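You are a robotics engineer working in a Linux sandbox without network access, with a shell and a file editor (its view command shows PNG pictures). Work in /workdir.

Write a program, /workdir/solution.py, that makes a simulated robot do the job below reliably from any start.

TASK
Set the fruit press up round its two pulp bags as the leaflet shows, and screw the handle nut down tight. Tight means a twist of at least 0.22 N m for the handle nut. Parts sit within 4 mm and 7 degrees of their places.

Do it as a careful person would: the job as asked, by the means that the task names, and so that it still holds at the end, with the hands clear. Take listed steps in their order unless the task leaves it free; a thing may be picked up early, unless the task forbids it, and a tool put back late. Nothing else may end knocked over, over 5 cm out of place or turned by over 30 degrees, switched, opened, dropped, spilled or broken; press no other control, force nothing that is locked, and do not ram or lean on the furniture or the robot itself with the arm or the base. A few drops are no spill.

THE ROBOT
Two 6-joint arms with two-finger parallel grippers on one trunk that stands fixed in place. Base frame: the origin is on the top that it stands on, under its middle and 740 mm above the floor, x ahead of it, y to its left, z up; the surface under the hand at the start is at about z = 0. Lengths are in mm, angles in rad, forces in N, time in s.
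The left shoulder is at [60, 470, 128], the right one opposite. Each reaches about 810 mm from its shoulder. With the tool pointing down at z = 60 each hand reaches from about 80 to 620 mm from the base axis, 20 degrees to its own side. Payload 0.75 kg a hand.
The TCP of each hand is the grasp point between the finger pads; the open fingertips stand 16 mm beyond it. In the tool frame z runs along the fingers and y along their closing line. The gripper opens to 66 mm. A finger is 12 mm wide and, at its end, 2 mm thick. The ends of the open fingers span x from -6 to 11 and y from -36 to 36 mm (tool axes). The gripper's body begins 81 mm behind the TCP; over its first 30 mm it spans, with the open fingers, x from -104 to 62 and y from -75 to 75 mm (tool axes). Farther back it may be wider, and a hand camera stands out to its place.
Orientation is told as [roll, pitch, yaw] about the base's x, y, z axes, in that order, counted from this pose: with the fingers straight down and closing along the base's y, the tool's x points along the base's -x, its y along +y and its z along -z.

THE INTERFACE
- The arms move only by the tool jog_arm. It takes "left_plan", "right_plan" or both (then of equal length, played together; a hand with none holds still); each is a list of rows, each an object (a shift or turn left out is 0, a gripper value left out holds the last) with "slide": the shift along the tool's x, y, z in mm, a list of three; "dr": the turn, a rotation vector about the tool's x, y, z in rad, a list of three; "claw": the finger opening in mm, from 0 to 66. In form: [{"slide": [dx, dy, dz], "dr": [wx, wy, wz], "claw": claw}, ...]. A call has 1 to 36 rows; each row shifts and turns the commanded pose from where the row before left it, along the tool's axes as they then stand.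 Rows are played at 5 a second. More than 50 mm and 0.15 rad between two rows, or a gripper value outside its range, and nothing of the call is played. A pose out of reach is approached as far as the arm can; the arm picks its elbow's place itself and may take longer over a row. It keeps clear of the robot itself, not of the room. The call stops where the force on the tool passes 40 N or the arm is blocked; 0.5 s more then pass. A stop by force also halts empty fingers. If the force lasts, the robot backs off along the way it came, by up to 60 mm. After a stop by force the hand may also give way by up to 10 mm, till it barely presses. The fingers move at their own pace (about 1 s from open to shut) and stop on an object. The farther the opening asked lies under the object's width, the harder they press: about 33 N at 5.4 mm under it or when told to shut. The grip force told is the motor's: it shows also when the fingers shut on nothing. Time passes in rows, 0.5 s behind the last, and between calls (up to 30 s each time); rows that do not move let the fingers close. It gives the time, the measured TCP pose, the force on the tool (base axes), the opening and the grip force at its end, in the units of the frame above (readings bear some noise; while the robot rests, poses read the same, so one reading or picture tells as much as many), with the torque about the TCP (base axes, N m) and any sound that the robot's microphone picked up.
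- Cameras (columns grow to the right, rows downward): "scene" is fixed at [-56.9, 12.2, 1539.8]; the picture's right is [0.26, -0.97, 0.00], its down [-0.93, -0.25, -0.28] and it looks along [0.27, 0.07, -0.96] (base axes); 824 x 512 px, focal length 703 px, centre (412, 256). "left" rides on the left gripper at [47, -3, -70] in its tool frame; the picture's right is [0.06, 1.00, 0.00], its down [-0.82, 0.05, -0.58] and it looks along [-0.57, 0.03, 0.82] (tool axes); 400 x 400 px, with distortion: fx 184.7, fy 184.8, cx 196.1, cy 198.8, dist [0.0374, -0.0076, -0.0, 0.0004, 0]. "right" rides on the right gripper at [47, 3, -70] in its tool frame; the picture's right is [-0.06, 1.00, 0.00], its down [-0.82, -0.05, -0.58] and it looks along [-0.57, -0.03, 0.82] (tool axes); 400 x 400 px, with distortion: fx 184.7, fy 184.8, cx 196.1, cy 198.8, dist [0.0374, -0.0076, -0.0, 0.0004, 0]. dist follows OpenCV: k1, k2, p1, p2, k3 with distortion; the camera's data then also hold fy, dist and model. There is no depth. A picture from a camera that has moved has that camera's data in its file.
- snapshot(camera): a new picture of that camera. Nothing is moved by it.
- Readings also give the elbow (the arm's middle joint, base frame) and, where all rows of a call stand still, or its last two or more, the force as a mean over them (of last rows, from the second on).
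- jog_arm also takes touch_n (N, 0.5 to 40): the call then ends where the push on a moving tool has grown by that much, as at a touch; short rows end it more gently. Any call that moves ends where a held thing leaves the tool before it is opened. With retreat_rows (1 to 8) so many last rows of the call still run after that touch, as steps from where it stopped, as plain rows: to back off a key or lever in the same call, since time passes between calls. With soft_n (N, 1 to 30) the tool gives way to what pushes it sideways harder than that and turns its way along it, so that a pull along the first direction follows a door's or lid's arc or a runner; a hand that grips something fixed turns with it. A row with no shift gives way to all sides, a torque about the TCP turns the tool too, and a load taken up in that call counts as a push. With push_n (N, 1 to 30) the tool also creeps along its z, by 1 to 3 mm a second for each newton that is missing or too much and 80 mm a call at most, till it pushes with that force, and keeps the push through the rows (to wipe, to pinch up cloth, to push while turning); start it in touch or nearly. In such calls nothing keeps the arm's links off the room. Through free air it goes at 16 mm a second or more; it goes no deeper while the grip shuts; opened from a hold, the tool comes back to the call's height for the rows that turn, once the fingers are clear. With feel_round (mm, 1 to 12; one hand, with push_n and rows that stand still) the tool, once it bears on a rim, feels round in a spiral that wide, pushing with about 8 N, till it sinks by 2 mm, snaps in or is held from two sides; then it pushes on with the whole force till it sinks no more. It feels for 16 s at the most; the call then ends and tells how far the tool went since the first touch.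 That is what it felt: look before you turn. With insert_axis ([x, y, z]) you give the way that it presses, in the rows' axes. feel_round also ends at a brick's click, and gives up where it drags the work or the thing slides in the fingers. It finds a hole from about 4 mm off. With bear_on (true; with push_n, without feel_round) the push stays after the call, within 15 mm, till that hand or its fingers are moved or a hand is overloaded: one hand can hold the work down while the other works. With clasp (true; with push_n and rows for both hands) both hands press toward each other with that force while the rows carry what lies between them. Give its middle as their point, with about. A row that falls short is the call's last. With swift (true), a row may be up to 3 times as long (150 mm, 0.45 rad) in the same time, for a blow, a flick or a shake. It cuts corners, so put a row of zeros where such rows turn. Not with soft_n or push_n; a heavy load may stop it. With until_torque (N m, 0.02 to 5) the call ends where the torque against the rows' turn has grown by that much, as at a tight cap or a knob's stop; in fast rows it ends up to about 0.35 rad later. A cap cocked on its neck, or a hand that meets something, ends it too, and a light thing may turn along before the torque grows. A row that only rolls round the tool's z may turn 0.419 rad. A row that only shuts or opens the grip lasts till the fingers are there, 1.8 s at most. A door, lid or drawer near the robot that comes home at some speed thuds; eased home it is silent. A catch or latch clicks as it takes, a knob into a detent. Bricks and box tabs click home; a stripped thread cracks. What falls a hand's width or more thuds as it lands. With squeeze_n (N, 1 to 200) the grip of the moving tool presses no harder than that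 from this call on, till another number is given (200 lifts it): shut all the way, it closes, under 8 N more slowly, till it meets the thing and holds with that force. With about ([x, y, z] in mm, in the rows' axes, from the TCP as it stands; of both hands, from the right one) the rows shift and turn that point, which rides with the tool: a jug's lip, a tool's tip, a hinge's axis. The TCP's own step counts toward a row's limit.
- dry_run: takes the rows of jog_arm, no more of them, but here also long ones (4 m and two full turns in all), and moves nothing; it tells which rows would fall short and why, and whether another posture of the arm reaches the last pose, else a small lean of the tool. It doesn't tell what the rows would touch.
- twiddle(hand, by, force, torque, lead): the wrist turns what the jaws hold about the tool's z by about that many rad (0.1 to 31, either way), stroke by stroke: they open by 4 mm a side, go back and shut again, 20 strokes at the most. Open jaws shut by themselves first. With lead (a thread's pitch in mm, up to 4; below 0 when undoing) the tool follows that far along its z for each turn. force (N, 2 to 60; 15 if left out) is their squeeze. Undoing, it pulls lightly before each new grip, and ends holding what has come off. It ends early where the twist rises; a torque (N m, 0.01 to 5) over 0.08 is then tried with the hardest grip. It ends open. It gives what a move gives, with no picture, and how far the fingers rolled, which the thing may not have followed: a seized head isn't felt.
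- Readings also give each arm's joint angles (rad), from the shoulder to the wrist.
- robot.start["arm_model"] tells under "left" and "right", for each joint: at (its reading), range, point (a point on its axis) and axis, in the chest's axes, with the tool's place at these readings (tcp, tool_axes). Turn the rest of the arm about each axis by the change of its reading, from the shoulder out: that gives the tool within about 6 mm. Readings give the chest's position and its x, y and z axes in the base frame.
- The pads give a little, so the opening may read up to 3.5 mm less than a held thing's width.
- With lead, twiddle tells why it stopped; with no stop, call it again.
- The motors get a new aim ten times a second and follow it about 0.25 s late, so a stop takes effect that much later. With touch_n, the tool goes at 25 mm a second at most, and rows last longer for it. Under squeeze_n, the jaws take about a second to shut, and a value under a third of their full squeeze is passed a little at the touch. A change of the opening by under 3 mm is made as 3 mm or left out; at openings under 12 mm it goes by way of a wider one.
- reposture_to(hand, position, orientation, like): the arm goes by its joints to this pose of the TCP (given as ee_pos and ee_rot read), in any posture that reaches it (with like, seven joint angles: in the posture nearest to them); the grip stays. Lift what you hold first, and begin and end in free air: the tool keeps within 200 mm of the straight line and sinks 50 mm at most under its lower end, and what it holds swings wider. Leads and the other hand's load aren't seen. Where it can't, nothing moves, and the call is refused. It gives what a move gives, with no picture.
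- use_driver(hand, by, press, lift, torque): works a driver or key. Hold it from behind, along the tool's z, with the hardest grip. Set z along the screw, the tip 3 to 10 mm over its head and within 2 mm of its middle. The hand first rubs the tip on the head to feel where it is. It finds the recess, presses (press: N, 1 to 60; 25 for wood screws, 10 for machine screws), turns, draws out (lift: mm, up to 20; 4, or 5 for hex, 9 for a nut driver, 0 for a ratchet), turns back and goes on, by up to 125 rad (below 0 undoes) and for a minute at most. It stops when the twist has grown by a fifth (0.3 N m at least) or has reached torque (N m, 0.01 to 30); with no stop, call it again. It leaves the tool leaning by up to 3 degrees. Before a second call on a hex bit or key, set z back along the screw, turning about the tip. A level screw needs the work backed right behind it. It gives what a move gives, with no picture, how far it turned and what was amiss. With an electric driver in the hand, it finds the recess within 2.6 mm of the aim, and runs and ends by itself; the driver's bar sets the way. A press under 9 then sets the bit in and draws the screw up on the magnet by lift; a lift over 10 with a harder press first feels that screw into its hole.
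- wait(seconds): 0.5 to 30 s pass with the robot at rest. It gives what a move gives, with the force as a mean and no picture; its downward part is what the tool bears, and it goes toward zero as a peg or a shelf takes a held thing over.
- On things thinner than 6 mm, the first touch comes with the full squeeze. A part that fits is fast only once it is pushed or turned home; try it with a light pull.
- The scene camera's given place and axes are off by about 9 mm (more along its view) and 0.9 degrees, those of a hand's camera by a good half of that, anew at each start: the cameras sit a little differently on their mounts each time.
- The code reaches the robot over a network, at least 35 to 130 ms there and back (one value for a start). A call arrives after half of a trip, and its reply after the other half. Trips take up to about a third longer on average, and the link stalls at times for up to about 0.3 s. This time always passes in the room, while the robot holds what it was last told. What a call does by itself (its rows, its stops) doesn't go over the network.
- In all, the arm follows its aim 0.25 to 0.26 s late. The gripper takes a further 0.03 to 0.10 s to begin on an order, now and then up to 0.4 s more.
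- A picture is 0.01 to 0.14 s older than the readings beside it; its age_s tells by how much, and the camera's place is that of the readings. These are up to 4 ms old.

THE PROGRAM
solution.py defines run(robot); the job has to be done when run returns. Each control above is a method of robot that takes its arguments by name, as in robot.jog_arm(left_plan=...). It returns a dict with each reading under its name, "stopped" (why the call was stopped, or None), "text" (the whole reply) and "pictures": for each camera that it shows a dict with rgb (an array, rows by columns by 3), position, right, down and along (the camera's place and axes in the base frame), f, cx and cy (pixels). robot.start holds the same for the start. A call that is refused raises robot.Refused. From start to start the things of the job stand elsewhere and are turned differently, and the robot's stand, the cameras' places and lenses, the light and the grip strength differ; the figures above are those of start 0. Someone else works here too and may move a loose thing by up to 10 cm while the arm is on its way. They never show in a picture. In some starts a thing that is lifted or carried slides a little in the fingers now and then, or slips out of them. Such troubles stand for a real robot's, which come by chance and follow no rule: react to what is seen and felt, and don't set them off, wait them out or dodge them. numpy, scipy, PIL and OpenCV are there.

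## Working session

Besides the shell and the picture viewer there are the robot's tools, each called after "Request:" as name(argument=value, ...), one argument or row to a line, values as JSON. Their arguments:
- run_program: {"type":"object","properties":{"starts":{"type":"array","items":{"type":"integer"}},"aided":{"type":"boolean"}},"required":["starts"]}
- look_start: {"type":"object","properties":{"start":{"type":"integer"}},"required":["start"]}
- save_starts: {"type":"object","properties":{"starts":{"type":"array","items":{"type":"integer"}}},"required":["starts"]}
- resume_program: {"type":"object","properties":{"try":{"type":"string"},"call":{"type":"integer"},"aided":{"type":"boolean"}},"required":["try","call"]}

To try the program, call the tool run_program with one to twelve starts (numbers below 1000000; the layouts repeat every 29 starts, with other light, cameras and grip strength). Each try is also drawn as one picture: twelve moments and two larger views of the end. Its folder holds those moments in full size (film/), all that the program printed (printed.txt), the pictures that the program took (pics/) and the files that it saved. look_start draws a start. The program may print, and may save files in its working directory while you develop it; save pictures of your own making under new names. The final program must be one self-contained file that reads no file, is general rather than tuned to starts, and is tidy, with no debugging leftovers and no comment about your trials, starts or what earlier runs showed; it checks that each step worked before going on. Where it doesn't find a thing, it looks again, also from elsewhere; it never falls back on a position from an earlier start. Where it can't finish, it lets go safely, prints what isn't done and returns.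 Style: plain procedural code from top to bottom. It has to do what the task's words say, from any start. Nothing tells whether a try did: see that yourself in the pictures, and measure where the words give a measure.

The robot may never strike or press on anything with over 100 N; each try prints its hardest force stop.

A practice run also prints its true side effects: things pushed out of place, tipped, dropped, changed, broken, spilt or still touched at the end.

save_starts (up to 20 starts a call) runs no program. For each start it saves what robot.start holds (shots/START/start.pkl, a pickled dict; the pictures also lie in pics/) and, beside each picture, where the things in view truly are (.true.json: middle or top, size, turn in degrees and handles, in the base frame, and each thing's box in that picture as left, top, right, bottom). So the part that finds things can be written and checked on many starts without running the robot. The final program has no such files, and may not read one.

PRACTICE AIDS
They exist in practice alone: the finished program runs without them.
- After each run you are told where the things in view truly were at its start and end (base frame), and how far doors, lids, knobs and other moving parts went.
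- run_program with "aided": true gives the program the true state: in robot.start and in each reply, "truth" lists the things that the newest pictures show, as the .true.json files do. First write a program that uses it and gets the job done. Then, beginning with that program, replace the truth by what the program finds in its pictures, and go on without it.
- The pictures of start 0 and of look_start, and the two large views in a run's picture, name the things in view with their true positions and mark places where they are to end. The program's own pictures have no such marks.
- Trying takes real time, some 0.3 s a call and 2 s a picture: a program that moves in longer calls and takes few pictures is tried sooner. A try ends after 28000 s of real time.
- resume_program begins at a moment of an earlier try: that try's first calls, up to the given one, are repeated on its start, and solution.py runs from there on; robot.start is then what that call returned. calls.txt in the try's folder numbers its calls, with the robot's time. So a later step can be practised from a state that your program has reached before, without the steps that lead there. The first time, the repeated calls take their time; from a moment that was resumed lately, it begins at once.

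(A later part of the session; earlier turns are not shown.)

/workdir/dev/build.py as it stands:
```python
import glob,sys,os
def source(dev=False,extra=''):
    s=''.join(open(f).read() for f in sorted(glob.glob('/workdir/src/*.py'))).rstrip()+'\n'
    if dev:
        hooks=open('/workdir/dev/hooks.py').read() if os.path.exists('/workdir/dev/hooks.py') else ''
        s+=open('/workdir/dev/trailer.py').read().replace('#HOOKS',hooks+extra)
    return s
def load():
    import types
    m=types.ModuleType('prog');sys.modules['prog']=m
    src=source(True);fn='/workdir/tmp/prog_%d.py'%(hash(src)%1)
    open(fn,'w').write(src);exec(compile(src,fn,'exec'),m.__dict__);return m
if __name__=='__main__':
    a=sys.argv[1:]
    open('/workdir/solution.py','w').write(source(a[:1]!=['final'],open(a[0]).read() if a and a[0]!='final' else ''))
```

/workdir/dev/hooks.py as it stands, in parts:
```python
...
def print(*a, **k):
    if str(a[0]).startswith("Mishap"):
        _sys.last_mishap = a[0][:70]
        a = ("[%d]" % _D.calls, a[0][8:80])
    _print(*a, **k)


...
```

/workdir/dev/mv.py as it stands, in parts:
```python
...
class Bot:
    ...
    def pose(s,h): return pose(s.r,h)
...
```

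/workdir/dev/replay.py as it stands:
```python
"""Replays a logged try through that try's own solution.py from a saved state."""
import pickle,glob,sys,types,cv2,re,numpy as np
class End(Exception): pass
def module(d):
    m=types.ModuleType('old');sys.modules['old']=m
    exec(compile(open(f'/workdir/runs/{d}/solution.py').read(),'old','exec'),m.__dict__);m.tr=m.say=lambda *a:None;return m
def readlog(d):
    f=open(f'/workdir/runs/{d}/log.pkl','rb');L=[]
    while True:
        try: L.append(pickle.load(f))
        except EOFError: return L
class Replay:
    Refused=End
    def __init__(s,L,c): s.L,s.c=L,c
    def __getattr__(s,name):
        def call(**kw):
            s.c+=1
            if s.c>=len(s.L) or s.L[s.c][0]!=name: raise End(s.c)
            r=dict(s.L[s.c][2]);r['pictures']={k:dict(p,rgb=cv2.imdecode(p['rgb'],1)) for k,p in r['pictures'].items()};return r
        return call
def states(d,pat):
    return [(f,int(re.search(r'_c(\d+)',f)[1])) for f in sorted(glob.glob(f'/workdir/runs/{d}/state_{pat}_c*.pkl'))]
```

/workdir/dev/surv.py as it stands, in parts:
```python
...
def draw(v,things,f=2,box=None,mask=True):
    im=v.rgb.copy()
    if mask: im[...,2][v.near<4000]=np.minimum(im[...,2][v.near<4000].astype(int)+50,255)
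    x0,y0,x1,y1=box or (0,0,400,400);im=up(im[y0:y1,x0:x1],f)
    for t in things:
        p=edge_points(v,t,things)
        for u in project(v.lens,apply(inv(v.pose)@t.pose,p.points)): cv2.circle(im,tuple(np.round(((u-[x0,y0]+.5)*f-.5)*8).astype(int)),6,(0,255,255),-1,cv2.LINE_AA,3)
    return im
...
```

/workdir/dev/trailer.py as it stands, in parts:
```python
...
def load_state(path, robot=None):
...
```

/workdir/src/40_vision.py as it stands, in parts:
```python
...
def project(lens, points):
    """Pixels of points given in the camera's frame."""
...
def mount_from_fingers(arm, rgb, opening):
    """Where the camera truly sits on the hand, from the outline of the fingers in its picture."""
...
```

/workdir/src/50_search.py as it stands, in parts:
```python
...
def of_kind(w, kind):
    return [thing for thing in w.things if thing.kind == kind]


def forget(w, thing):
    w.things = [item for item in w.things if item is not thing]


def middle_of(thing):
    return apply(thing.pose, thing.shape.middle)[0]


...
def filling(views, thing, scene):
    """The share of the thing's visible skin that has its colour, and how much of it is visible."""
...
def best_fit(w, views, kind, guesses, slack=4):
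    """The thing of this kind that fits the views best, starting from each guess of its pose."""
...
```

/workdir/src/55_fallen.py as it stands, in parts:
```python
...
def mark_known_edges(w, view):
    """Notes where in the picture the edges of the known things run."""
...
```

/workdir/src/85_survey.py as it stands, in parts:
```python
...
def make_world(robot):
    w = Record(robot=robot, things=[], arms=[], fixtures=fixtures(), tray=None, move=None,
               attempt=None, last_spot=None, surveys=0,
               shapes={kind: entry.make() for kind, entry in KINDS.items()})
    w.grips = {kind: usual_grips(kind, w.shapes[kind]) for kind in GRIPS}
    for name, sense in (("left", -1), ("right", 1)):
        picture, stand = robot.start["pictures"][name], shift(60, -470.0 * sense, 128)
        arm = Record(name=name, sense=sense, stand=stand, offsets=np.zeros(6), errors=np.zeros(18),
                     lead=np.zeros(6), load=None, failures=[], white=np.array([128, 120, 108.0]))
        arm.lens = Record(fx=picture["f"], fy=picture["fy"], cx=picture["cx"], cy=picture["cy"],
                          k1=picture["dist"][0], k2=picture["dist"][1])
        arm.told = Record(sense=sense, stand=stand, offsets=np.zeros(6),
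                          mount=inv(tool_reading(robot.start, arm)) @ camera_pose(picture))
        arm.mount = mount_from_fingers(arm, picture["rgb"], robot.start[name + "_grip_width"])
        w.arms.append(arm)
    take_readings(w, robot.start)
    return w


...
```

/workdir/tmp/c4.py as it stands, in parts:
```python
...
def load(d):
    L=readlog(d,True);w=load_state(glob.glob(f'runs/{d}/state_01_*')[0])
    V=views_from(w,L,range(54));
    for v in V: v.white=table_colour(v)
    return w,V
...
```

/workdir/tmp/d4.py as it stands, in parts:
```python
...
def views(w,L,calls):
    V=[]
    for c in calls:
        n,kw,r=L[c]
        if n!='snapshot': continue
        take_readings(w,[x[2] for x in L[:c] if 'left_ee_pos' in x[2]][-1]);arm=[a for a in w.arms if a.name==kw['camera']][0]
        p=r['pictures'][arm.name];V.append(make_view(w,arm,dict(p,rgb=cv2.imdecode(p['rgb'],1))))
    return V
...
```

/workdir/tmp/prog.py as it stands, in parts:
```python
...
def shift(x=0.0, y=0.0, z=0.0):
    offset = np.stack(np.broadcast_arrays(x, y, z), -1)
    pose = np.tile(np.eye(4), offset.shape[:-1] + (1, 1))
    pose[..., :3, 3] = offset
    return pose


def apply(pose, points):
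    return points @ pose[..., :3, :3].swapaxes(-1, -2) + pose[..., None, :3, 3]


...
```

```bash
cd /workdir; grep -E "RECHECK|SEEK|MOVE|RECOVER|CLOSELY|SURVEY" runs/031_start117/trace.txt | cut -c1-150 | sed -n '1,3p;24,75p'; python - <<'E'
import json,glob
for f in sorted(glob.glob('shots/1/pics/*.true.json')):
    print(f,[(t['name'],t.get('middle')) for t in (lambda d: d if isinstance(d,list) else d.get('things',d))(json.load(open(f))) if 'stave' not in t['name']])
E
```

```text
[3 9] SURVEY missing ['base', 'rack', 'leaflet', 'floor', 'bag', 'hoop', 'plate', 'washer', 'nut', 'stave', 'board', 'block']
[53 126] RECOVER None None
[53 126] SURVEY missing ['leaflet', 'washer']
[519 1046] ==== MOVE 17 stave left press usual tilt 30/30 w 9 from [133. 225.  60.] to [383.  16.  56.] lift [ 0.  0. 38.] cpu 168
[542 1086] ==== MOVE 18 hoop left press usual tilt 30/30 w 23 from [294. 528.   9.] to [429.  64. 151.] lift [ 0.  0. 38.] cpu 170
[594 1188] ==== MOVE 19 board right press usual tilt 30/30 w 10 from [ 247. -363.   20.] to [399.  63. 148.] lift [ 0.  0. 38.] cpu 179
[625 1248] ==== MOVE 20 board right table usual tilt 0/0 w 10 from [ 402. -179.   20.] to [155. 100.   0.] lift [ 0.  0. 38.] cpu 182
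[659 1310] ==== MOVE 21 board left press usual tilt 40/40 w 10 from [154.  93.  18.] to [458.  65. 148.] lift [ 0.  0. 38.] cpu 188
[689 1364] ==== MOVE 22 block left press usual tilt 20/20 w 24 from [164. -61.  17.] to [428.  90. 164.] lift [ 0.  0. 38.] cpu 192
[719 1423] ==== MOVE 23 block left press usual tilt 30/30 w 24 from [257. 252.  17.] to [430.  38. 164.] lift [ 0.  0. 38.] cpu 195
[745 1464] ==== MOVE 24 plate left press usual tilt 30/30 w 40 from [ 243. -171.   11.] to [429.  64. 198.] lift [ 0.  0. 38.] cpu 197
[771 1506] RECOVER None Mishap: a washer is not to be found or not to be reached.
[771 1506] SURVEY missing ['leaflet', 'washer']
[813 1622] SEEK washer 18 views 15 spots: washer 0.47 at [ 429. -440.    5.] up [ 0. -0.  1.] cpu 227
[830 1698] SEEK washer 7 views 1 spots: washer 0.24 at [ 430. -444.    6.] up [0. 0. 1.] cpu 231
[830 1698] CLOSELY False False
[830 1698] SEEK washer 18 views 15 spots: None cpu 250
[830 1698] RECOVER None Mishap: a washer is not to be found or not to be reached.
[830 1698] SURVEY missing ['leaflet', 'washer']
[878 1864] SEEK washer 20 views 15 spots: washer 0.43 at [ 429. -440.   10.] up [ 0.11 -0.22  0.97] cpu 275
[895 1940] SEEK washer 7 views 1 spots: washer 0.24 at [ 430. -444.    6.] up [0. 0. 1.] cpu 279
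[895 1940] CLOSELY False False
[895 1940] SEEK washer 20 views 15 spots: None cpu 299
[895 1940] RECOVER None Mishap: a washer is not to be found or not to be reached.
[895 1940] SURVEY missing ['leaflet', 'washer']
[937 2086] SEEK washer 18 views 15 spots: washer 0.51 at [ 429. -440.    9.] up [-0.18  0.03  0.98] cpu 322
[954 2157] SEEK washer 7 views 1 spots: washer 0.25 at [ 430. -444.    6.] up [-0. -0.  1.] cpu 326
[954 2157] CLOSELY False False
[954 2157] SEEK washer 18 views 15 spots: None cpu 343
[954 2157] RECOVER None Mishap: a washer is not to be found or not to be reached.
[954 2157] SURVEY missing ['leaflet', 'washer']
[998 2313] SEEK washer 18 views 15 spots: washer 0.51 at [ 429. -441.    5.] up [0. 0. 1.] cpu 366
[1015 2388] SEEK washer 7 views 1 spots: washer 0.26 at [ 429. -444.    6.] up [-0. -0.  1.] cpu 370
[1015 2388] CLOSELY False False
[1015 2388] SEEK washer 18 views 15 spots: None cpu 388
[1015 2388] RECOVER None Mishap: a washer is not to be found or not to be reached.
[1015 2388] SURVEY missing ['leaflet', 'washer']
[1063 2551] SEEK washer 20 views 15 spots: washer 0.46 at [ 428. -441.    9.] up [ 0.09 -0.15  0.98] cpu 412
[1080 2625] SEEK washer 7 views 1 spots: washer 0.24 at [ 429. -444.    6.] up [ 0. -0.  1.] cpu 416
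[1080 2625] CLOSELY False False
[1080 2625] SEEK washer 20 views 15 spots: None cpu 433
[1080 2625] RECOVER None Mishap: a washer is not to be found or not to be reached.
[1080 2625] SURVEY missing ['leaflet', 'washer']
[1122 2764] SEEK washer 18 views 15 spots: washer 0.40 at [ 429. -440.   11.] up [ 0.21 -0.16  0.96] cpu 456
[1139 2834] SEEK washer 7 views 1 spots: washer 0.24 at [ 430. -444.    6.] up [0. 0. 1.] cpu 459
[1139 2834] CLOSELY False False
[1139 2834] SEEK washer 18 views 15 spots: None cpu 475
[1139 2834] RECOVER None Mishap: a washer is not to be found or not to be reached.
[1139 2834] SURVEY missing ['leaflet', 'washer']
[1187 2996] SEEK washer 20 views 15 spots: washer 0.40 at [ 429. -442.   12.] up [-0.33 -0.14  0.93] cpu 497
[1204 3067] SEEK washer 7 views 1 spots: washer 0.23 at [ 430. -444.    6.] up [-0.  0.  1.] cpu 500
[1204 3067] CLOSELY False False
[1204 3067] SEEK washer 20 views 15 spots: None cpu 516
[1204 3067] RECOVER None Mishap: a washer is not to be found or not to be reached.
[1204 3067] SURVEY missing ['leaflet', 'washer']
shots/1/pics/000_left.true.json [('press base', None), ('cage floor', None), ('cage hoop', None), ('pulp bag', None), ('half-moon board', None), ('press block', None), ('pulp bag', None), ('press block', None)]
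shots/1/pics/000_right.true.json [('press base', None), ('cage floor', None), ('cage hoop', None), ('pulp bag', None), ('half-moon board', None), ('press block', None), ('pulp bag', None), ('press block', None)]
shots/1/pics/000_scene.true.json [('press base', None), ('cage floor', None), ('cage hoop', None), ('pulp bag', None), ('half-moon board', None), ('press block', None), ('pulp bag', None), ('press block', None)]
```

View /workdir/runs/031_start117/film.png

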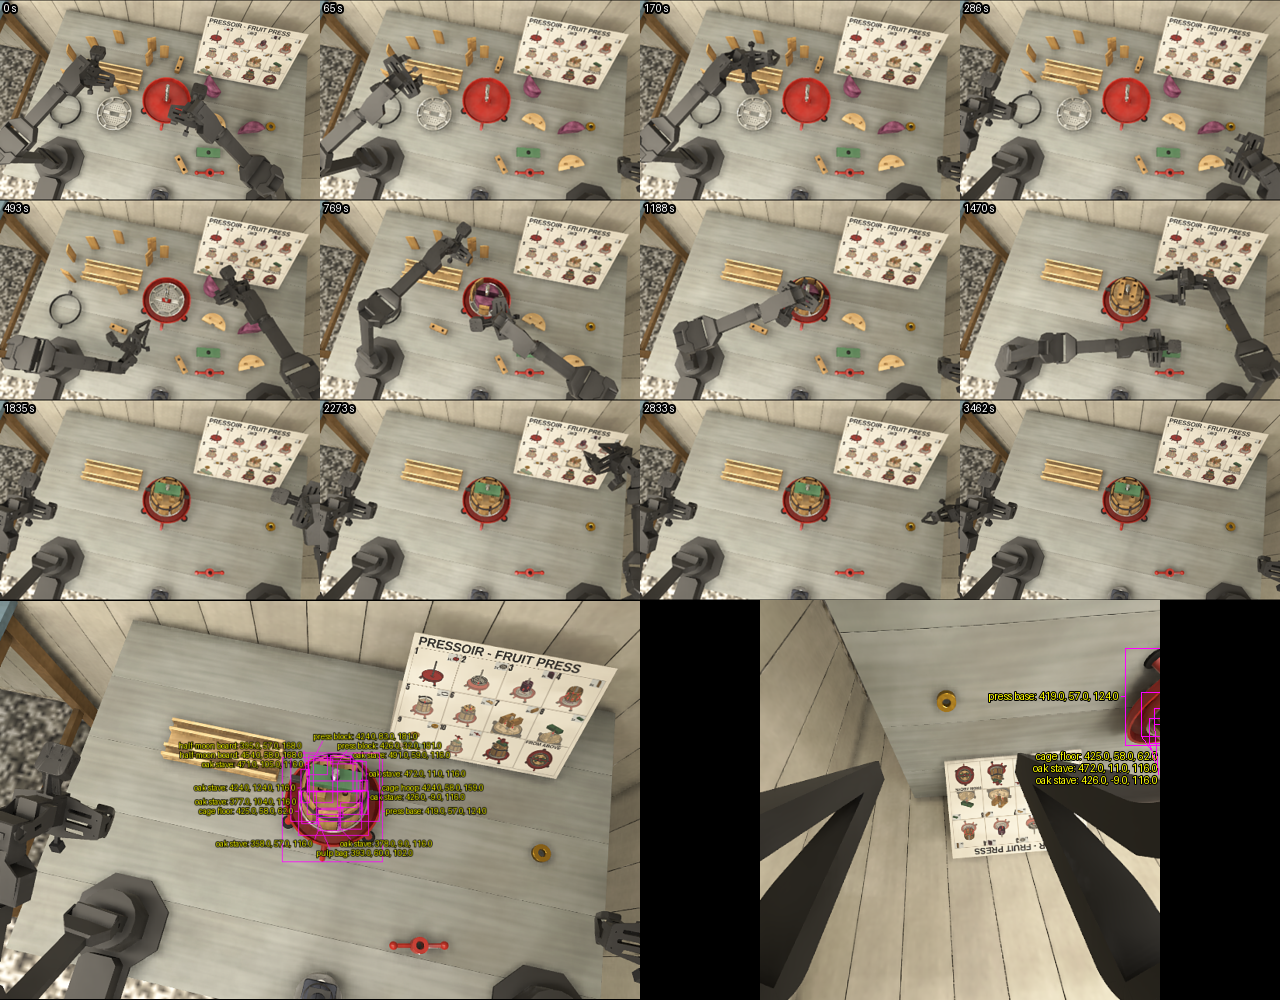

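```bash
cd /workdir && ls runs/031_start117/state_close* | head -3; cat > tmp/f1.py <<'E'
exec(open('tmp/d4.py').read().split("if __name__")[0])
L=readlog('031_start117');w=load_state('runs/031_start117/state_close_c813.pkl')
V=views(w,L,range(814,831))
t=of_kind(w,'washer')[0];print(t.pose[:3,3]);forget(w,t)
for v in V: mark_known_edges(w,v)
f=best_fit(w,V,'washer',[shift(430,-444)],3);print(f.support,f.points_seen,filling(V,f,w.things),f.merit,f.pose[:3,3])
ims=[]
for v in V:
    g=best_fit(w,[v],'washer',[f.pose],4)
    print(v.arm.name,v.pose[:3,3].round(),g.pose[:3,3].round(1),'%.2f'%g.support,g.points_seen,np.round(filling([v],g,w.things),2),v.white)
    c=project(v.lens,apply(inv(v.pose),middle_of(f)))[0].astype(int)
    x,y=np.clip(c-45,0,310)
    ims.append(np.vstack([draw(v,[],2,(x,y,x+90,y+90)),draw(v,[f],2,(x,y,x+90,y+90))]))
cv2.imwrite('tmp/a.png',np.hstack(ims)[...,::-1])
for a in w.arms: print(a.name,a.errors.round(1))
E
timeout 300 python tmp/f1.py; cat src/40_vision.py
```

```text
runs/031_start117/state_close_c101.pkl
runs/031_start117/state_close_c1063.pkl
runs/031_start117/state_close_c1122.pkl
[ 429.11 -439.9    -0.  ]
0.33897821842362386 674 (np.float64(0.7153163267091909), 7.0) 0.24247665403721239 [ 429.52 -444.28    0.01]
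left [ 261. -149.  108.] [ 428.4 -436.1    0. ] 0.62 37 [0.8 1. ] [147.19 135.   116.71]
right [ 362. -484.  158.] [ 431.  -443.2    0. ] 0.65 107 [0.92 1.  ] [255.   254.   229.91]
right [ 485. -381.  154.] [ 428.3 -443.5    0. ] 0.79 106 [0.9 1. ] [255.   254.   229.91]
right [ 452. -518.  155.] [ 426.1 -441.5    0. ] 0.51 107 [0.69 1.  ] [248.98 248.   224.47]
right [ 415. -415.  174.] [ 429.1 -444.6    0. ] 0.68 104 [0.93 1.  ] [248.98 248.   224.47]
right [ 317. -402.  129.] [ 430.5 -444.6    0. ] 0.73 101 [0.93 1.  ] [241.95 241.   218.14]
right [ 502. -481.  155.] [ 428.7 -440.7    0. ] 0.29 107 [0.36 1.  ] [255.   254.   229.91]
left [-0.7  0.1 -0.3  0.2  0.2  0.3 -0.5  1.4  0.3  0.  -1.5 -0.   0.3  2.3  1.  -0.3  0.   0.1]
right [  0.2   0.1  -2.3   0.6  -0.6   1.9  -3.6  -0.5 -10.1  -0.9   0.3   0.2   0.2  -1.9   5.   -0.1   0.5   0. ]
# ---------------------------------------------------------------- pictures

# Hue (degrees), hue tolerance and the least and most saturation, in log(R/G), log(B/G).
TINTS = {"red": (-5, 22, 0.25, 9), "purple": (42, 26, 0.25, 9), "green": (-150, 45, 0.15, 9),
         "wood": (-60, 20, 0.2, 0.9), "brass": (-77, 13, 0.6, 9)}
JOINT_DOUBT = np.array([0.9, 0.45, 0.35, 2.5, 2, 2.5]) * DEG
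MOUNT_DOUBT = spread(0.4, 0.4, 0.4, 0.2, 0.2, 0.2)
STAND_DOUBT = spread(5.5, 2.5, 0.4, 0.3, 0.3, 0.1)
ARM_PLAY = spread(0.7, 0.7, 0.7, 0.15, 0.15, 0.15)


def ramp(value, width):
    return np.clip(0.5 + value / width, 0, 1)


def likeness(colours, rgb, white):
    """How well pixels match each named colour, from 0 to 1; white is the bare table's colour."""
    level = (rgb + 6) / (white + 6)
    red, blue = np.log(level[..., 0] / level[..., 1]), np.log(level[..., 2] / level[..., 1])
    hue, strength = np.arctan2(blue, red), np.hypot(red, blue)
    plain = ramp(0.3 - strength, 0.2)
    matches = []
    for colour in colours:
        if colour in TINTS:
            middle, tolerance, least, most = TINTS[colour]
            match = (ramp(tolerance - abs(wrap(hue - middle * DEG)) / DEG, 12)
                     * ramp(strength - least, least * 0.7) * ramp(most - strength, 0.4))
        elif colour == "dark":
            match = plain * ramp(0.62 - level[..., 1], 0.25)
        elif colour == "pale":
            match = plain * ramp(level[..., 1] - 1.1, 0.2)
        else:
            match = plain
        if colour == "wood":
            glaring = ramp(rgb[..., 0] - 242, 12) * ramp(-blue - 0.1, 0.1) * ramp(0.3 - red, 0.1)
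            match = np.maximum(match, glaring)
        if colour == "brass":
            match = np.maximum(match, ramp(rgb[..., :2].min(-1) - 222, 30) * ramp(-blue, 0.1))
        matches.append(match)
    return matches


def camera_pose(picture):
    pose = shift(*picture["position"])
    axes = np.array([picture["right"], picture["down"], picture["along"]]).T
    pose[:3, :3] = Rotation.from_matrix(axes).as_matrix()
    return pose


def project(lens, points):
    """Pixels of points given in the camera's frame."""
    depth = np.maximum(points[..., Z], 1)
    x, y = points[..., X] / depth, points[..., Y] / depth
    square = np.minimum(x * x + y * y, 3)
    gain = 1 + square * (lens.k1 + square * lens.k2)
    return np.stack([x * gain * lens.fx + lens.cx, y * gain * lens.fy + lens.cy], -1)


def sample(image, pixels):
    pixels = pixels.astype(np.float32)
    return cv2.remap(image, pixels[..., 0], pixels[..., 1], cv2.INTER_LINEAR,
                     borderMode=cv2.BORDER_REPLICATE)


def in_sight(view, points):
    """Pixels of points in the camera's frame, and which are in the picture, clear of the robot."""
    pixels = project(view.lens, points)
    height, width = view.near.shape
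    inside = ((pixels[..., 0] > 3) & (pixels[..., 0] < width - 4)
              & (pixels[..., 1] > 3) & (pixels[..., 1] < height - 4) & (points[..., Z] > 8))
    index = np.where(inside[..., None], pixels + 0.5, 0).astype(int)
    return pixels, inside & (points[..., Z] < view.near[index[..., 1], index[..., 0]])


def robot_depth(w, view, size):
    """For each pixel, the depth from which the robot itself is in the way."""
    near = np.full(size, 5000, np.int16)
    pieces = [(piece, arm is view.arm) for arm in w.arms for piece in
              arm_pieces(arm, arm.joints, arm.opening)[len(HAND_BOXES) * (arm is view.arm):]]
    seen = [(apply(inv(view.pose), piece), own) for piece, own in pieces]
    for points, own in sorted(seen, key=lambda item: -item[0][:, Z].min()):
        chords = np.linspace(points[:, None], points[None], 7).reshape(-1, 3)
        chords = chords[chords[:, Z] > 3]
        if len(chords):
            hull = cv2.convexHull(np.clip(project(view.lens, chords), -2000, 2000).astype(np.int32))
            depth = int(chords[:, Z].min())
            cv2.fillConvexPoly(near, hull, depth)
            cv2.polylines(near, [hull], True, depth, 5 if own else 3)
    return near


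def make_view(w, arm, picture):
    joints = solve_joints(arm.told, camera_pose(picture) @ inv(arm.told.mount))
    view = Record(arm=arm, lens=arm.lens, joints=joints, pose=tool_pose(arm, joints) @ arm.mount,
                  rgb=cv2.GaussianBlur(np.asarray(picture["rgb"], np.uint8), (0, 0), 0.6))
    view.near = robot_depth(w, view, view.rgb.shape[:2])
    spots = apply(inv(view.pose), corners(np.arange(20, 700, 10), np.arange(-520, 520, 10), [0]))
    pixels, clear = in_sight(view, spots)
    clear &= sample(depth_of(view, w.things), pixels[None])[0] >= NOTHING
    view.table = view.rgb[tuple(pixels[clear].astype(int).T[::-1])].astype(np.float32)
    view.white = table_colour(view)
    return view


def bare_colour(pixels, white, tolerance):
    """The median of those pixels that are of white's tint, or white itself if there are too few."""
    bare = pixels[np.ptp(np.log((pixels + 6) / (white + 6)), axis=1) < tolerance]
    return np.median(bare, 0) if len(bare) > 100 else white


def table_colour(view):
    """The colour of the bare table in this picture; a camera's tint stays, but its exposure changes."""
    white = view.arm.white
    return white * bare_colour(view.table, white, 0.12)[1] / white[1]


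def balance_white(w, views):
    for arm in w.arms:
        table = np.vstack([view.table for view in views if view.arm is arm])
        arm.white = np.median(table, 0)
        for tolerance in (0.3, 0.2):
            arm.white = bare_colour(table, arm.white, tolerance)
    for view in views:
        view.white = table_colour(view)


def mount_from_fingers(arm, rgb, opening):
    """Where the camera truly sits on the hand, from the outline of the fingers in its picture."""
    sides = [((9.07, 1.44, 15.77), (17.26, 19.04, -25), 1, np.linspace(0.06, 0.8, 14)),
             ((-0.96, 0.04, 15.77), (-15.49, 4.02, -25), -1, np.linspace(0.06, 0.8, 14)),
             ((9.07, 0.04, 15.77), (-0.96, 0.04, 15.77), -1, np.linspace(0.25, 0.75, 4))]
    points, runs = [], []
    for finger in (1, -1):
        for start, end, sense, shares in sides:
            start, end = (np.array([start, end]) + (0, opening / 2, 0)) * (1, finger, 1)
            points += [start + share * (end - start) for share in shares]
            runs += [sense * finger * unit(end - start)] * len(shares)
    points, ahead = (apply(inv(arm.told.mount), np.add(points, k * np.array(runs))) for k in (0, 1))
    across = unit(project(arm.lens, ahead) - project(arm.lens, points))[:, ::-1] * (-1, 1)
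    bright = cv2.GaussianBlur(np.asarray(rgb, np.float32).max(2), (0, 0), 0.8)
    offset = np.zeros(3)
    for pitch, count, gap, ceiling in ((1.2, 13, 2, 110), (0.4, 4, 1, 255), (0.1, 4, 1, 255)):
        trials = offset + pitch * corners(*[range(-count, count + 1)] * 3)
        pixels = project(arm.lens, points - trials[:, None])
        image = np.minimum(bright, ceiling)
        contrast = sample(image, pixels - gap * across) - sample(image, pixels + gap * across)
        offset = trials[contrast.mean(1).argmax()]
    return arm.told.mount @ shift(*offset)


# ---------------------------------------------------------------- fitting shapes to pictures

def covered(points, triangles):
    """Which points lie behind one of the triangles, all in the camera's frame."""
    a, b, c = triangles.astype(np.float32).swapaxes(0, 1)
    normal = np.cross(b - a, c - a)
    height = (normal * a).sum(1)
    a, b, c, normal, height = (part[height < 0] for part in (a, b, c, normal, height))
    points = (points - 0.8 * unit(points)).astype(np.float32)
    hit = points @ normal.T < height
    for u, v in ((a, b), (b, c), (c, a)):
        hit &= points @ np.cross(u, v).T <= 0
    return hit.any(1)


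def hidden(view, points, scene):
    """Which points, in the camera's frame, lie behind a thing of the scene."""
    behind = np.zeros(len(points), bool)
    rays, to_camera = unit(points), inv(view.pose)
    for thing in scene:
        seen = to_camera @ thing.pose
        middle = apply(seen, thing.shape.middle)[0]
        close = ~behind & (middle @ middle - (rays @ middle) ** 2 < thing.shape.radius ** 2)
        if close.any():
            behind[close] = covered(points[close], apply(seen, thing.shape.triangles))
    return behind


def edge_points(view, thing, scene):
    """Points on the thing's edges that the view should show, in the thing's own frame."""
    seen = inv(view.pose) @ thing.pose
    start, end, one, other = thing.shape.edges.swapaxes(0, 1)
    toward = inv(seen)[:3, 3] - start
    front, also = (toward * one).sum(1) > 0, (toward * other).sum(1) > 0
    chosen = np.flatnonzero((front != also) | (thing.shape.sharp & front & also))
    a, b = (project(view.lens, apply(seen, ends[chosen])) for ends in (start, end))
    lengths = np.minimum(norm(a - b, axis=1), 400) / 3
    marks = np.arange(0.5, lengths.sum())
    slot = np.searchsorted(np.cumsum(lengths), marks)
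    edge = chosen[slot]
    run = (end - start)[edge]
    points = end[edge] - run * ((np.cumsum(lengths)[slot] - marks) / lengths[slot])[:, None]
    outward = (np.cross(run, toward[edge]) * (one + other)[edge]).sum(1)
    run = unit(run) * np.where(outward < 0, -1, 1)[:, None]
    clear = in_sight(view, apply(seen, points))[1]
    clear[clear] = ~hidden(view, apply(seen, points[clear]), scene)
    points, run, edge = points[clear], run[clear], edge[clear]
    rays = unit(apply(seen, points))
    beside = 2000 * (rays + 0.012 * unit(np.cross(rays, run @ seen[:3, :3].T)))
    alike = [item for item in scene if item.shape.colour == thing.shape.colour]
    stark = (front != also)[edge] & ~hidden(view, beside, alike) & (thing.shape.colour != "grey")
    return Record(view=view, thing=thing, points=points, runs=run, stark=stark,
                  drawn=thing.shape.drawn[edge])


def find_edges(pair, span):
    """Looks for edges up to span pixels to either side of where the pair's points should be."""
    view, seen = pair.view, inv(pair.view.pose) @ pair.thing.pose
    points = apply(seen, pair.points)
    pixels = project(view.lens, points)
    along = unit(project(view.lens, apply(seen, pair.points + 0.05 * pair.runs)) - pixels)
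    across = along[:, ::-1] * (-1, 1)
    pitch = 1.0 if span > 4 else 0.5
    offsets = np.arange(-span - 3, span + 3.01, pitch)
    line = pixels[:, None] + offsets[:, None] * across[:, None]
    profile = sum(sample(view.rgb, line + k * along[:, None]) / np.float32(3) for k in (-1.2, 0, 1.2))
    match = likeness([pair.thing.shape.colour], profile, view.white)[0]
    far, close = int(2 / pitch), int(1 / pitch)
    slope = norm(profile[:, 2:] - profile[:, :-2], axis=2) / (3.46 * pitch)
    index = np.arange(far + close, len(offsets) - far - close)
    before, peak, after = slope[:, index - 2], slope[:, index - 1], slope[:, index]
    inner, outer = match[:, index - far], match[:, index + far]
    fitting = np.where(pair.stark[:, None], inner * (1 - 0.8 * outer), 0.6 * inner * (1 + outer) / 2)
    fitting = np.where(pair.drawn[:, None], 0.6 * np.maximum(inner, outer), fitting)
    worth = (peak > before) * (peak >= after) * ramp(peak - 5, 7) * (0.04 + 0.96 * fitting)
    place = offsets[index] + pitch * (before - after) / np.minimum(
        2 * (before + after) - 4 * peak, -1e-6)
    best = np.argsort(-worth, 1)[:, :5]
    pair.offsets, pair.worth = (np.take_along_axis(part, best, 1) for part in (place, worth))
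    gradient = np.stack([((project(view.lens, points + 0.01 * axis) - pixels) * across).sum(1)
                         for axis in np.eye(3)], 1) @ view.pose[:3, :3].T * 100
    pair.rates = np.c_[gradient, np.cross(apply(view.pose, points), gradient)]
    pair.noise = np.hypot(0.45, 0.3 * norm(gradient, axis=1))


def calibration_twists(view):
    """How one standard error in each joint, the camera's mount and the arm's stand moves a view."""
    arm = view.arm
    return np.c_[joint_twists(arm, view.joints) * JOINT_DOUBT,
                 twists(view.pose @ inv(arm.mount)) @ MOUNT_DOUBT, twists(arm.stand) @ STAND_DOUBT]


def adjust(views, things, scene, spans, carrier=None, free_views=True, calibrate=False):
    """Moves views and things, each within its doubt, till their edges lie on the pictures' edges.

    A held thing moves with the carrier's view. Each thing is told its support: the share of its
    edge points that found an edge. Returns the unknowns, in standard errors, by their owners.
    """
    causes = {id(view): {id(view): twists(view.pose @ inv(view.arm.mount)) @ ARM_PLAY}
              if free_views else {} for view in views}
    if calibrate:
        for view in views:
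            causes[id(view)][view.arm.name] = calibration_twists(view)
    for thing in things:
        causes[id(thing)] = {id(thing): twists(thing.pose) @ thing.doubt}
        if thing.held:
            causes[id(thing)].update(causes[id(carrier)])
    widths = {key: block.shape[1] for cause in causes.values() for key, block in cause.items()}
    slots = {key: slice(end - widths[key], end)
             for key, end in zip(widths, np.cumsum(list(widths.values())))}
    size = sum(widths.values())
    basis = {owner: np.zeros((6, size)) for owner in causes}
    for owner, cause in causes.items():
        for key, block in cause.items():
            basis[owner][:, slots[key]] = block
    origins = [(item, item.pose) for item in views + things]
    pairs = [edge_points(view, thing, scene) for view in views for thing in things]
    pairs = [pair for pair in pairs if len(pair.points) >= 6]
    unknowns, earlier = np.zeros(size), np.zeros(size)
    if calibrate:
        for view in views:
            earlier[slots[view.arm.name]] = view.arm.errors
    for span in spans:
        for pair in pairs:
            find_edges(pair, span)
        before = unknowns
        for blur in np.geomspace(span / 2, max(span / 5, 0.5), 4):
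            information, pull = np.eye(size), -unknowns - earlier
            for pair in pairs:
                lever = basis[id(pair.thing)] - basis[id(pair.view)]
                used = np.flatnonzero(lever.any(0))
                miss = pair.offsets - (pair.rates @ (lever @ (unknowns - before)))[:, None]
                votes = pair.worth * np.exp(-0.5 * (miss / np.maximum(blur, pair.noise)[:, None]) ** 2)
                total = votes.sum(1)
                weight = min(1, 80 / len(total)) / (total + 0.3) / np.maximum(blur, pair.noise) ** 2
                stiffness = pair.rates.T @ (pair.rates * (weight * total)[:, None])
                information[np.ix_(used, used)] += lever[:, used].T @ stiffness @ lever[:, used]
                pull += lever.T @ (pair.rates.T @ (weight * (votes * miss).sum(1)))
                pair.support = np.minimum(votes.max(1) / 0.5, 1)
            unknowns = unknowns + np.linalg.solve(information, pull)
        for item, origin in origins:
            item.pose = origin @ step_pose(np.linalg.solve(twists(origin), basis[id(item)] @ unknowns))
    for item, _ in origins:
        support = np.concatenate([[0]] + [pair.support for pair in pairs
                                          if item is pair.thing or item is pair.view])
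        item.support, item.points_seen = support.mean(), len(support) - 1
    return Record(unknowns=unknowns, slots=slots, covariance=inv(information), pairs=pairs)
```

View /workdir/tmp/a.png

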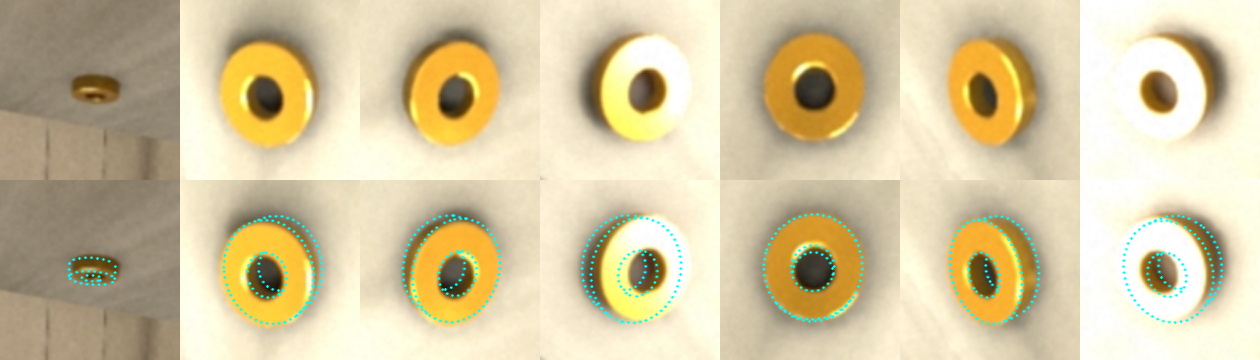

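```bash
cd /workdir && cat > tmp/f2.py <<'E'
exec(open('tmp/d4.py').read().split("if __name__")[0])
import glob,os
def head(d,n=54):
    f=open(f'runs/{d}/log.pkl','rb');return [pickle.load(f) for _ in range(n)]
for d in sorted(os.path.basename(x) for x in glob.glob('runs/031_*')+glob.glob('runs/026_*')+glob.glob('runs/025_*')):
    L=head(d)
    for n,kw,r in L:
        for p in r['pictures'].values(): p['rgb']=cv2.imdecode(p['rgb'],1)
    w=make_world(Record(start=L[0][2]));w1=load_state(glob.glob(f'runs/{d}/state_rec_c53.pkl')[0])
    out=d
    for a,a1 in zip(w.arms,w1.arms):
        P=[r['pictures'][a.name]['rgb'] for n,kw,r in L[1:] if a.name in r['pictures']]
        op=L[0][2][a.name+'_grip_width']
        f=lambda m:(inv(a.told.mount)@m)[:3,3]
        allm=f(mount_from_fingers(a,np.mean(P,0),op))
        each=np.array([f(mount_from_fingers(a,p,op)) for p in P])
        out+=' | %s all %s sd %s cal %s'%((f(a.mount)-allm).round(1),allm.round(1),each.std(0).round(1),(f(a1.mount)-allm).round(1))
        if d=='031_start117' and a.name=='right': cv2.imwrite('tmp/a.png',np.hstack([L[0][2]['pictures']['right']['rgb'],np.mean(P,0).astype(np.uint8),P[0]])[...,::-1])
    print(out.replace('  ',' '))
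E
timeout 550 python tmp/f2.py
```

```text
025_start101 | [-0.1 -0.1 0.1] all [-3.  0.4 3.8] sd [0. 0. 0.1] cal [ 0.3 -0.3 0.2] | [-0.1 -0.1 0.1] all [ 0.4 -1.4 6.4] sd [0. 0.1 0.3] cal [1.3 0.1 0.4]
025_start102 | [ 0. -0.2 0.2] all [ 0.4 1.5 -3.1] sd [0. 0.2 0.4] cal [ 0.4 -0.1 0.6] | [0. 0. 0.] all [-0.2 1.7 16.2] sd [0.2 0.3 0.6] cal [ 0.9 -0.1 -0.3]
025_start103 | [ 0. -0.2 0. ] all [ -0.3  2.8 -14.2] sd [0. 0.2 0.2] cal [ 0.2 -0.2 0. ] | [ 0. -0.1 0.1] all [-4.4 -2.5 11.7] sd [0. 0.1 0.1] cal [ 0.9 -0.2 -0.2]
025_start105 | [ 0. -0.4 0.9] all [4.6 2.8 1.9] sd [0. 0. 0.1] cal [ 0.5 -0.7 0.6] | [0. 0. 0.] all [-4. -0.2 -0.8] sd [0.9 1.8 5.3] cal [0.8 0.3 0.6]
025_start106 | [-0.1 0. -0.1] all [ 1. -1.5 5.6] sd [0. 0.1 0.1] cal [ 0.2 -0.8 0.2] | [-0.  0.2 -0.3] all [ 1.6  4.2 -13.2] sd [0.7 1. 2.9] cal [ 1.  1.4 -0. ]
025_start107 | [ 0.1 -0.1 -0.1] all [-1.  6.9 -1. ] sd [0. 0.2 0.2] cal [ 1.4 -0.3 -0.1] | [0. 0. 0.1] all [-5.9 -3.1 -7.8] sd [0.6 1.2 3.7] cal [0.6 1.2 0.1]
025_start87 | [0. 0. 0.] all [ 5.  2.3 -2.7] sd [0. 0.1 0.2] cal [-0.1 -0.3 0.3] | [0. 0. 0.] all [-3.2 1.6 3.6] sd [0. 0.1 0.1] cal [1.7 0.8 0.4]
025_start88 | [ 0. -0.2 0. ] all [-0.5 0.1 -2. ] sd [0. 0.1 0.1] cal [ 0.2 1.1 -0. ] | [0. 0. 0.] all [-4.6 1.1 -0.8] sd [0.9 1.8 5.4] cal [ 0.  0.1 -0.4]
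025_start90 | [ 0.1 -0.5 0.5] all [ 1. -5.8 6.4] sd [0. 0.3 0.3] cal [0.9 0.1 0.7] | [-0.  0.1 -0.1] all [ 2.8 -0.5 -2.4] sd [0.1 0.1 0.2] cal [ 0.9 0.1 -0.3]
025_start91 | [0. 0. 0.] all [ 0.7 -0.3 -0.4] sd [0. 0. 0.] cal [ 0.7 -0.1 -0.2] | [0. 0.1 0. ] all [-4. -6.8 -2.5] sd [0. 0.1 0.1] cal [0.4 1.1 0.1]
025_start94 | [0.1 0.1 0. ] all [ 0.6 6.2 -4.4] sd [0. 0.1 0.2] cal [ 1.4 0.2 -0.3] | [0. 0. 0.] all [-3.8 -4.5 16. ] sd [2. 1.2 5.1] cal [ 0.1 0.7 -0. ]
025_start98 | [-0. -0.1 0. ] all [-4.7 2.3 -3. ] sd [0. 0.1 0.1] cal [ 0. -0. -0.2] | [ 0.  0.1 -0.1] all [ 0.3 1.2 -0.7] sd [1.8 1.6 4.8] cal [0.9 1.3 0.1]
026_start104 | [ 0.1 -0.3 0.7] all [ 0.2 -1.2 4.5] sd [0. 0.1 0.2] cal [0.4 0.2 0.5] | [-0.  0.1 -0.2] all [ 2.8 -2.4 0.4] sd [0. 0.1 0.2] cal [-0.8 0.7 -0.3]
026_start109 | [ 0. -0.1 0.1] all [ 4.  5.5 11.3] sd [0. 0.1 0.1] cal [-0.2 -0.5 0.1] | [-0.1 0.4 -1. ] all [ 0.9 -1.5 -8. ] sd [0.6 1. 3. ] cal [ 1.1 1.2 -0.6]
026_start111 | [ 0.1 -0.6 0.5] all [-4.8 3.1 2.8] sd [0.1 0.2 0.2] cal [ 0.4 -0.  0.7] | [-0.1 0.2 -0.2] all [ -1.1  2.2 -12. ] sd [0.1 0.1 0.4] cal [-0.1 0.5 -0.4]
026_start112 | [ 0.1 0.1 -0.1] all [ 1.3 -1.9 -11.2] sd [0. 0. 0.1] cal [ 0.2 -1.2 -0.5] | [ 0.  0.2 -0.2] all [-4.9 -7.1 -4.4] sd [0. 0.1 0.1] cal [0.1 0.9 0.3]
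026_start113 | [ 0. -0.  0.3] all [4.8 5.2 2.6] sd [0. 0.2 0.2] cal [ 0.9 -0.4 0.1] | [ 0.1 -0.2 0.5] all [-1.9 -2.9 5.9] sd [0. 0.1 0.2] cal [0.5 0.4 0.2]
026_start114 | [0. 0. 0.1] all [-5.7 -2.7 -9.2] sd [0. 0.1 0.1] cal [0.9 0.5 0.2] | [ 0.  0.1 -0.2] all [-3.2 -1.9 -0.1] sd [0.9 0.6 2.6] cal [ 0.7 0.6 -0. ]
026_start115 | [ 0.  0. -0.1] all [ 1.1 -2.1 -1.1] sd [0. 0. 0.2] cal [ 0.2 -0.4 -0.2] | [ 0.  0. -0.1] all [-1.1 0.5 6.1] sd [0. 0.1 0.2] cal [ 0.1 0.5 -0.1]
026_start89 | [-0.1 -0.1 0.3] all [ 2.  0.6 -10.4] sd [0. 0.2 0.4] cal [ 0.3 -0.6 0. ] | [ 0.  0.1 -0.2] all [ -1.3 -2.1 -11.9] sd [0.1 1.6 5.7] cal [ 0.3 1. -0.2]
026_start93 | [ 0.1 0.1 -0.3] all [-1.1 -7.6 1.6] sd [0. 0.1 0.1] cal [-0.2 -0.2 -0.4] | [ 0.  0.4 -1. ] all [-5.4 0.9 -6.8] sd [0. 0.2 0.4] cal [ 0.9 1. -1.1]
026_start96 | [ 0.  0.1 -0.2] all [-3. -0.9 6.1] sd [0. 0.1 0.1] cal [0.8 0.7 0.1] | [-0.1 0. -0.2] all [-5.9 1.8 -4.6] sd [0.6 1.3 3.6] cal [ 1.5 -0.3 -0.2]
026_start97 | [ 0.  0.2 -0.3] all [-1.4 -5.9 6.2] sd [0. 0.1 0.2] cal [0.5 0.2 0.1] | [-0.1 -0. -0.1] all [-0.3 1.5 -9.6] sd [0. 0.2 0.5] cal [-0.8 0.7 -0.2]
026_start99 | [0. 0. 0.] all [ 1.7 -7.5 -4.4] sd [0. 0.1 0. ] cal [0.7 0.1 0.1] | [ 0.1 0.7 -1.7] all [ 1.7 -6. -3.2] sd [1.1 1.6 6.2] cal [ 0.9 1.3 -1.4]
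031_start116 | [-0. -0.1 0. ] all [ 4. -1.1 10. ] sd [0. 0.1 0.2] cal [ 0.2 -0.2 0.1] | [0. 0. 0.1] all [ 0.5 5.6 -7.8] sd [0.7 1. 3. ] cal [ 0.8 0.3 -0.4]
031_start117 | [ 0.  0.4 -0.8] all [-4. -2.3 0.4] sd [0. 0.2 0.4] cal [ 0.6 0.1 -0.6] | [13.2 -3.2 20.4] all [-8.8 -1.9 -8.4] sd [3.9 2.4 2.7] cal [12.9 0.4 17.9]
031_start118 | [ 0.  0.2 -0.6] all [ 0.6 0.4 -4.4] sd [0.7 1.1 3.1] cal [ 0.1 1. -0.3] | [ 0.1 0.5 -1.3] all [ 0.3 -4.9 -0.8] sd [0.8 1.3 3.5] cal [-0.  0.7 -1.6]
031_start119 | [0. 0. 0.] all [ 5.4 -1.7 1.3] sd [0. 0.1 0.2] cal [1.2 0.7 0.4] | [ 0.1 -0.2 0. ] all [-0.5 -2.7 -4.4] sd [0.7 1.3 3.5] cal [ 0.  0.5 -1.1]
031_start120 | [0. 0. 0.] all [ 2.5 -4.2 -2.7] sd [0. 0.1 0.1] cal [-0.1 0.7 -0.4] | [ 0. -0.2 0. ] all [ 1.7 -0.2 6.8] sd [0.1 0.3 0.3] cal [0.5 1.1 0.3]
031_start121 | [-0.1 -0.  0. ] all [ 0.3 -2.2 -4.4] sd [0.1 0.2 0.7] cal [-0. -0.6 -0.1] | [0. 0. 0.] all [-4.9 -3.8 -6.8] sd [0.8 1.5 5.5] cal [ 0.7 0.2 -0.7]
031_start122 | [-0.  0.1 0. ] all [ 0.6 -3. 13.1] sd [0. 0.1 0.1] cal [ 0.6 0. -0. ] | [ 0. -0.5 0.5] all [-8.  2.1 1.3] sd [0.6 1.2 3.6] cal [ 0.3 -0.5 0. ]
031_start123 | [0. 0.1 0. ] all [-5.7 0.5 2.8] sd [0. 0.1 0.1] cal [ 0.3 -0.2 -0.2] | [ 0.  0.1 -0.2] all [-5.1 3.3 14.2] sd [0.1 0.1 0.1] cal [ 1.  0.4 -0. ]
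031_start124 | [0. 0. 0.] all [-4.5 -3.2 4.6] sd [0. 0. 0.1] cal [0.8 0.2 0. ] | [ 0. -0.1 0. ] all [ 2.4 -3. -1.7] sd [0. 0.1 0.3] cal [ 0.3 0.6 -0.2]
031_start125 | [-0.  0.2 -0.2] all [2.3 3.9 0.3] sd [0. 0.1 0.1] cal [-0.7 0.5 0.1] | [-0.  0.2 -0.5] all [ 6.5 3.2 -3.7] sd [0.7 0.9 3.4] cal [ 1.4 -0.6 -0.6]
031_start126 | [ 0.  0.2 -0.3] all [ 1.2 8.3 -2.5] sd [0. 0.1 0.3] cal [ 0.1 0.1 -0.1] | [-0.1 -0.  0. ] all [-1.2 1.7 6.4] sd [0. 0.1 0.2] cal [ 1.2 0.8 -0.1]
031_start127 | [ 0. -0.1 0. ] all [1.9 1.1 1.6] sd [0.4 0.4 1.4] cal [ 0.5 -0.1 -0.1] | [-0.1 1.5 -1.8] all [-0.9 -5.4 6.4] sd [1.2 1.5 5.5] cal [-0.6 1.7 -1.7]
```

View /workdir/tmp/a.png

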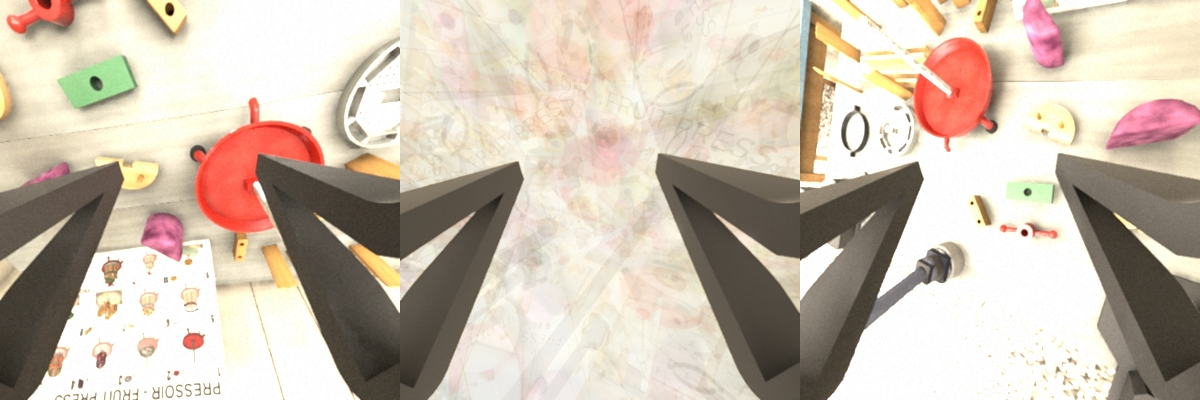

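```bash
cd /workdir && grep -n "mount" src/*.py | grep -v "^src/40" | cut -c1-170; grep -n -A12 "^def look(" src/*.py; grep -n "leaflet" src/*.py | cut -c1-170; grep -n "mount\|def make_world\|survey" dev/fake.py dev/trailer.py dev/replay.py tmp/v8.py | cut -c1-200
```

```text
src/50_search.py:230:    """Fits the arms' joint offsets, mounts and stands so that all views agree on the things."""
src/50_search.py:238:        arm.mount = step_pose(MOUNT_DOUBT @ error[6:12]) @ arm.mount
src/50_search.py:241:        view.pose = tool_pose(view.arm, view.joints) @ view.arm.mount
src/80_plan.py:520:                   @ shift(*(np.outer((0.26, 0, -0.97), distance) - arm.mount[:3, 3:])))
src/80_plan.py:527:                  pose=tool_pose(arms[0], arms[0].joints) @ arms[0].mount)
src/80_plan.py:542:    rays = target - (tools @ arm.mount)[:, :3, 3]
src/80_plan.py:570:                     [(tool_pose(holder, holder.joints) @ holder.mount)[:3, 3]])
src/85_survey.py:25:                          mount=inv(tool_reading(robot.start, arm)) @ camera_pose(picture))
src/85_survey.py:26:        arm.mount = mount_from_fingers(arm, picture["rgb"], robot.start[name + "_grip_width"])
src/70_motion.py:144:def look(w, arm):
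src/70_motion.py-145-    picture = w.robot.snapshot(camera=arm.name)["pictures"][arm.name]
src/70_motion.py-146-    view = make_view(w, arm, picture)
src/70_motion.py-147-    set_joints(arm, view.joints)
src/70_motion.py-148-    return view
src/30_parts.py:178:def leaflet_shape():
src/30_parts.py:184:    ("base", base_shape, 1, 360), ("rack", rack_shape, 1, 180), ("leaflet", leaflet_shape, 1, 360),
src/50_search.py:193:    if kind == "leaflet":
src/50_search.py:207:    fixed = kind in ("rack", "leaflet")
src/80_plan.py:151:# In the leaflet's order. For each kind: its offset from the spindle and height over the tray, the
src/80_plan.py:171:    """The first kind in the leaflet's order that is not all in place."""
src/80_plan.py:487:    """The next move: for what is in a hand, else for what has fallen, else for the leaflet's next part."""
dev/fake.py:6:        s.M={h:rp(s.r,h) for h in ('left','right')};s.mount={h:inv(s.M[h])@camera_pose(s.start['pictures'][h]) for h in s.M};s.Refused=KeyError;s.t=0;s.n=0;s.pics=0;s.trace=[]
dev/fake.py:17:        C=s.M[camera]@s.mount[camera];s.pics+=1
dev/trailer.py:55:    w = Record(**{"attempt": None, "last_spot": None, "surveys": 1, "move": None, **u.load()}, robot=robot, fixtures=_D.fixtures, shapes=_D.shapes, grips=_D.grips)
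```

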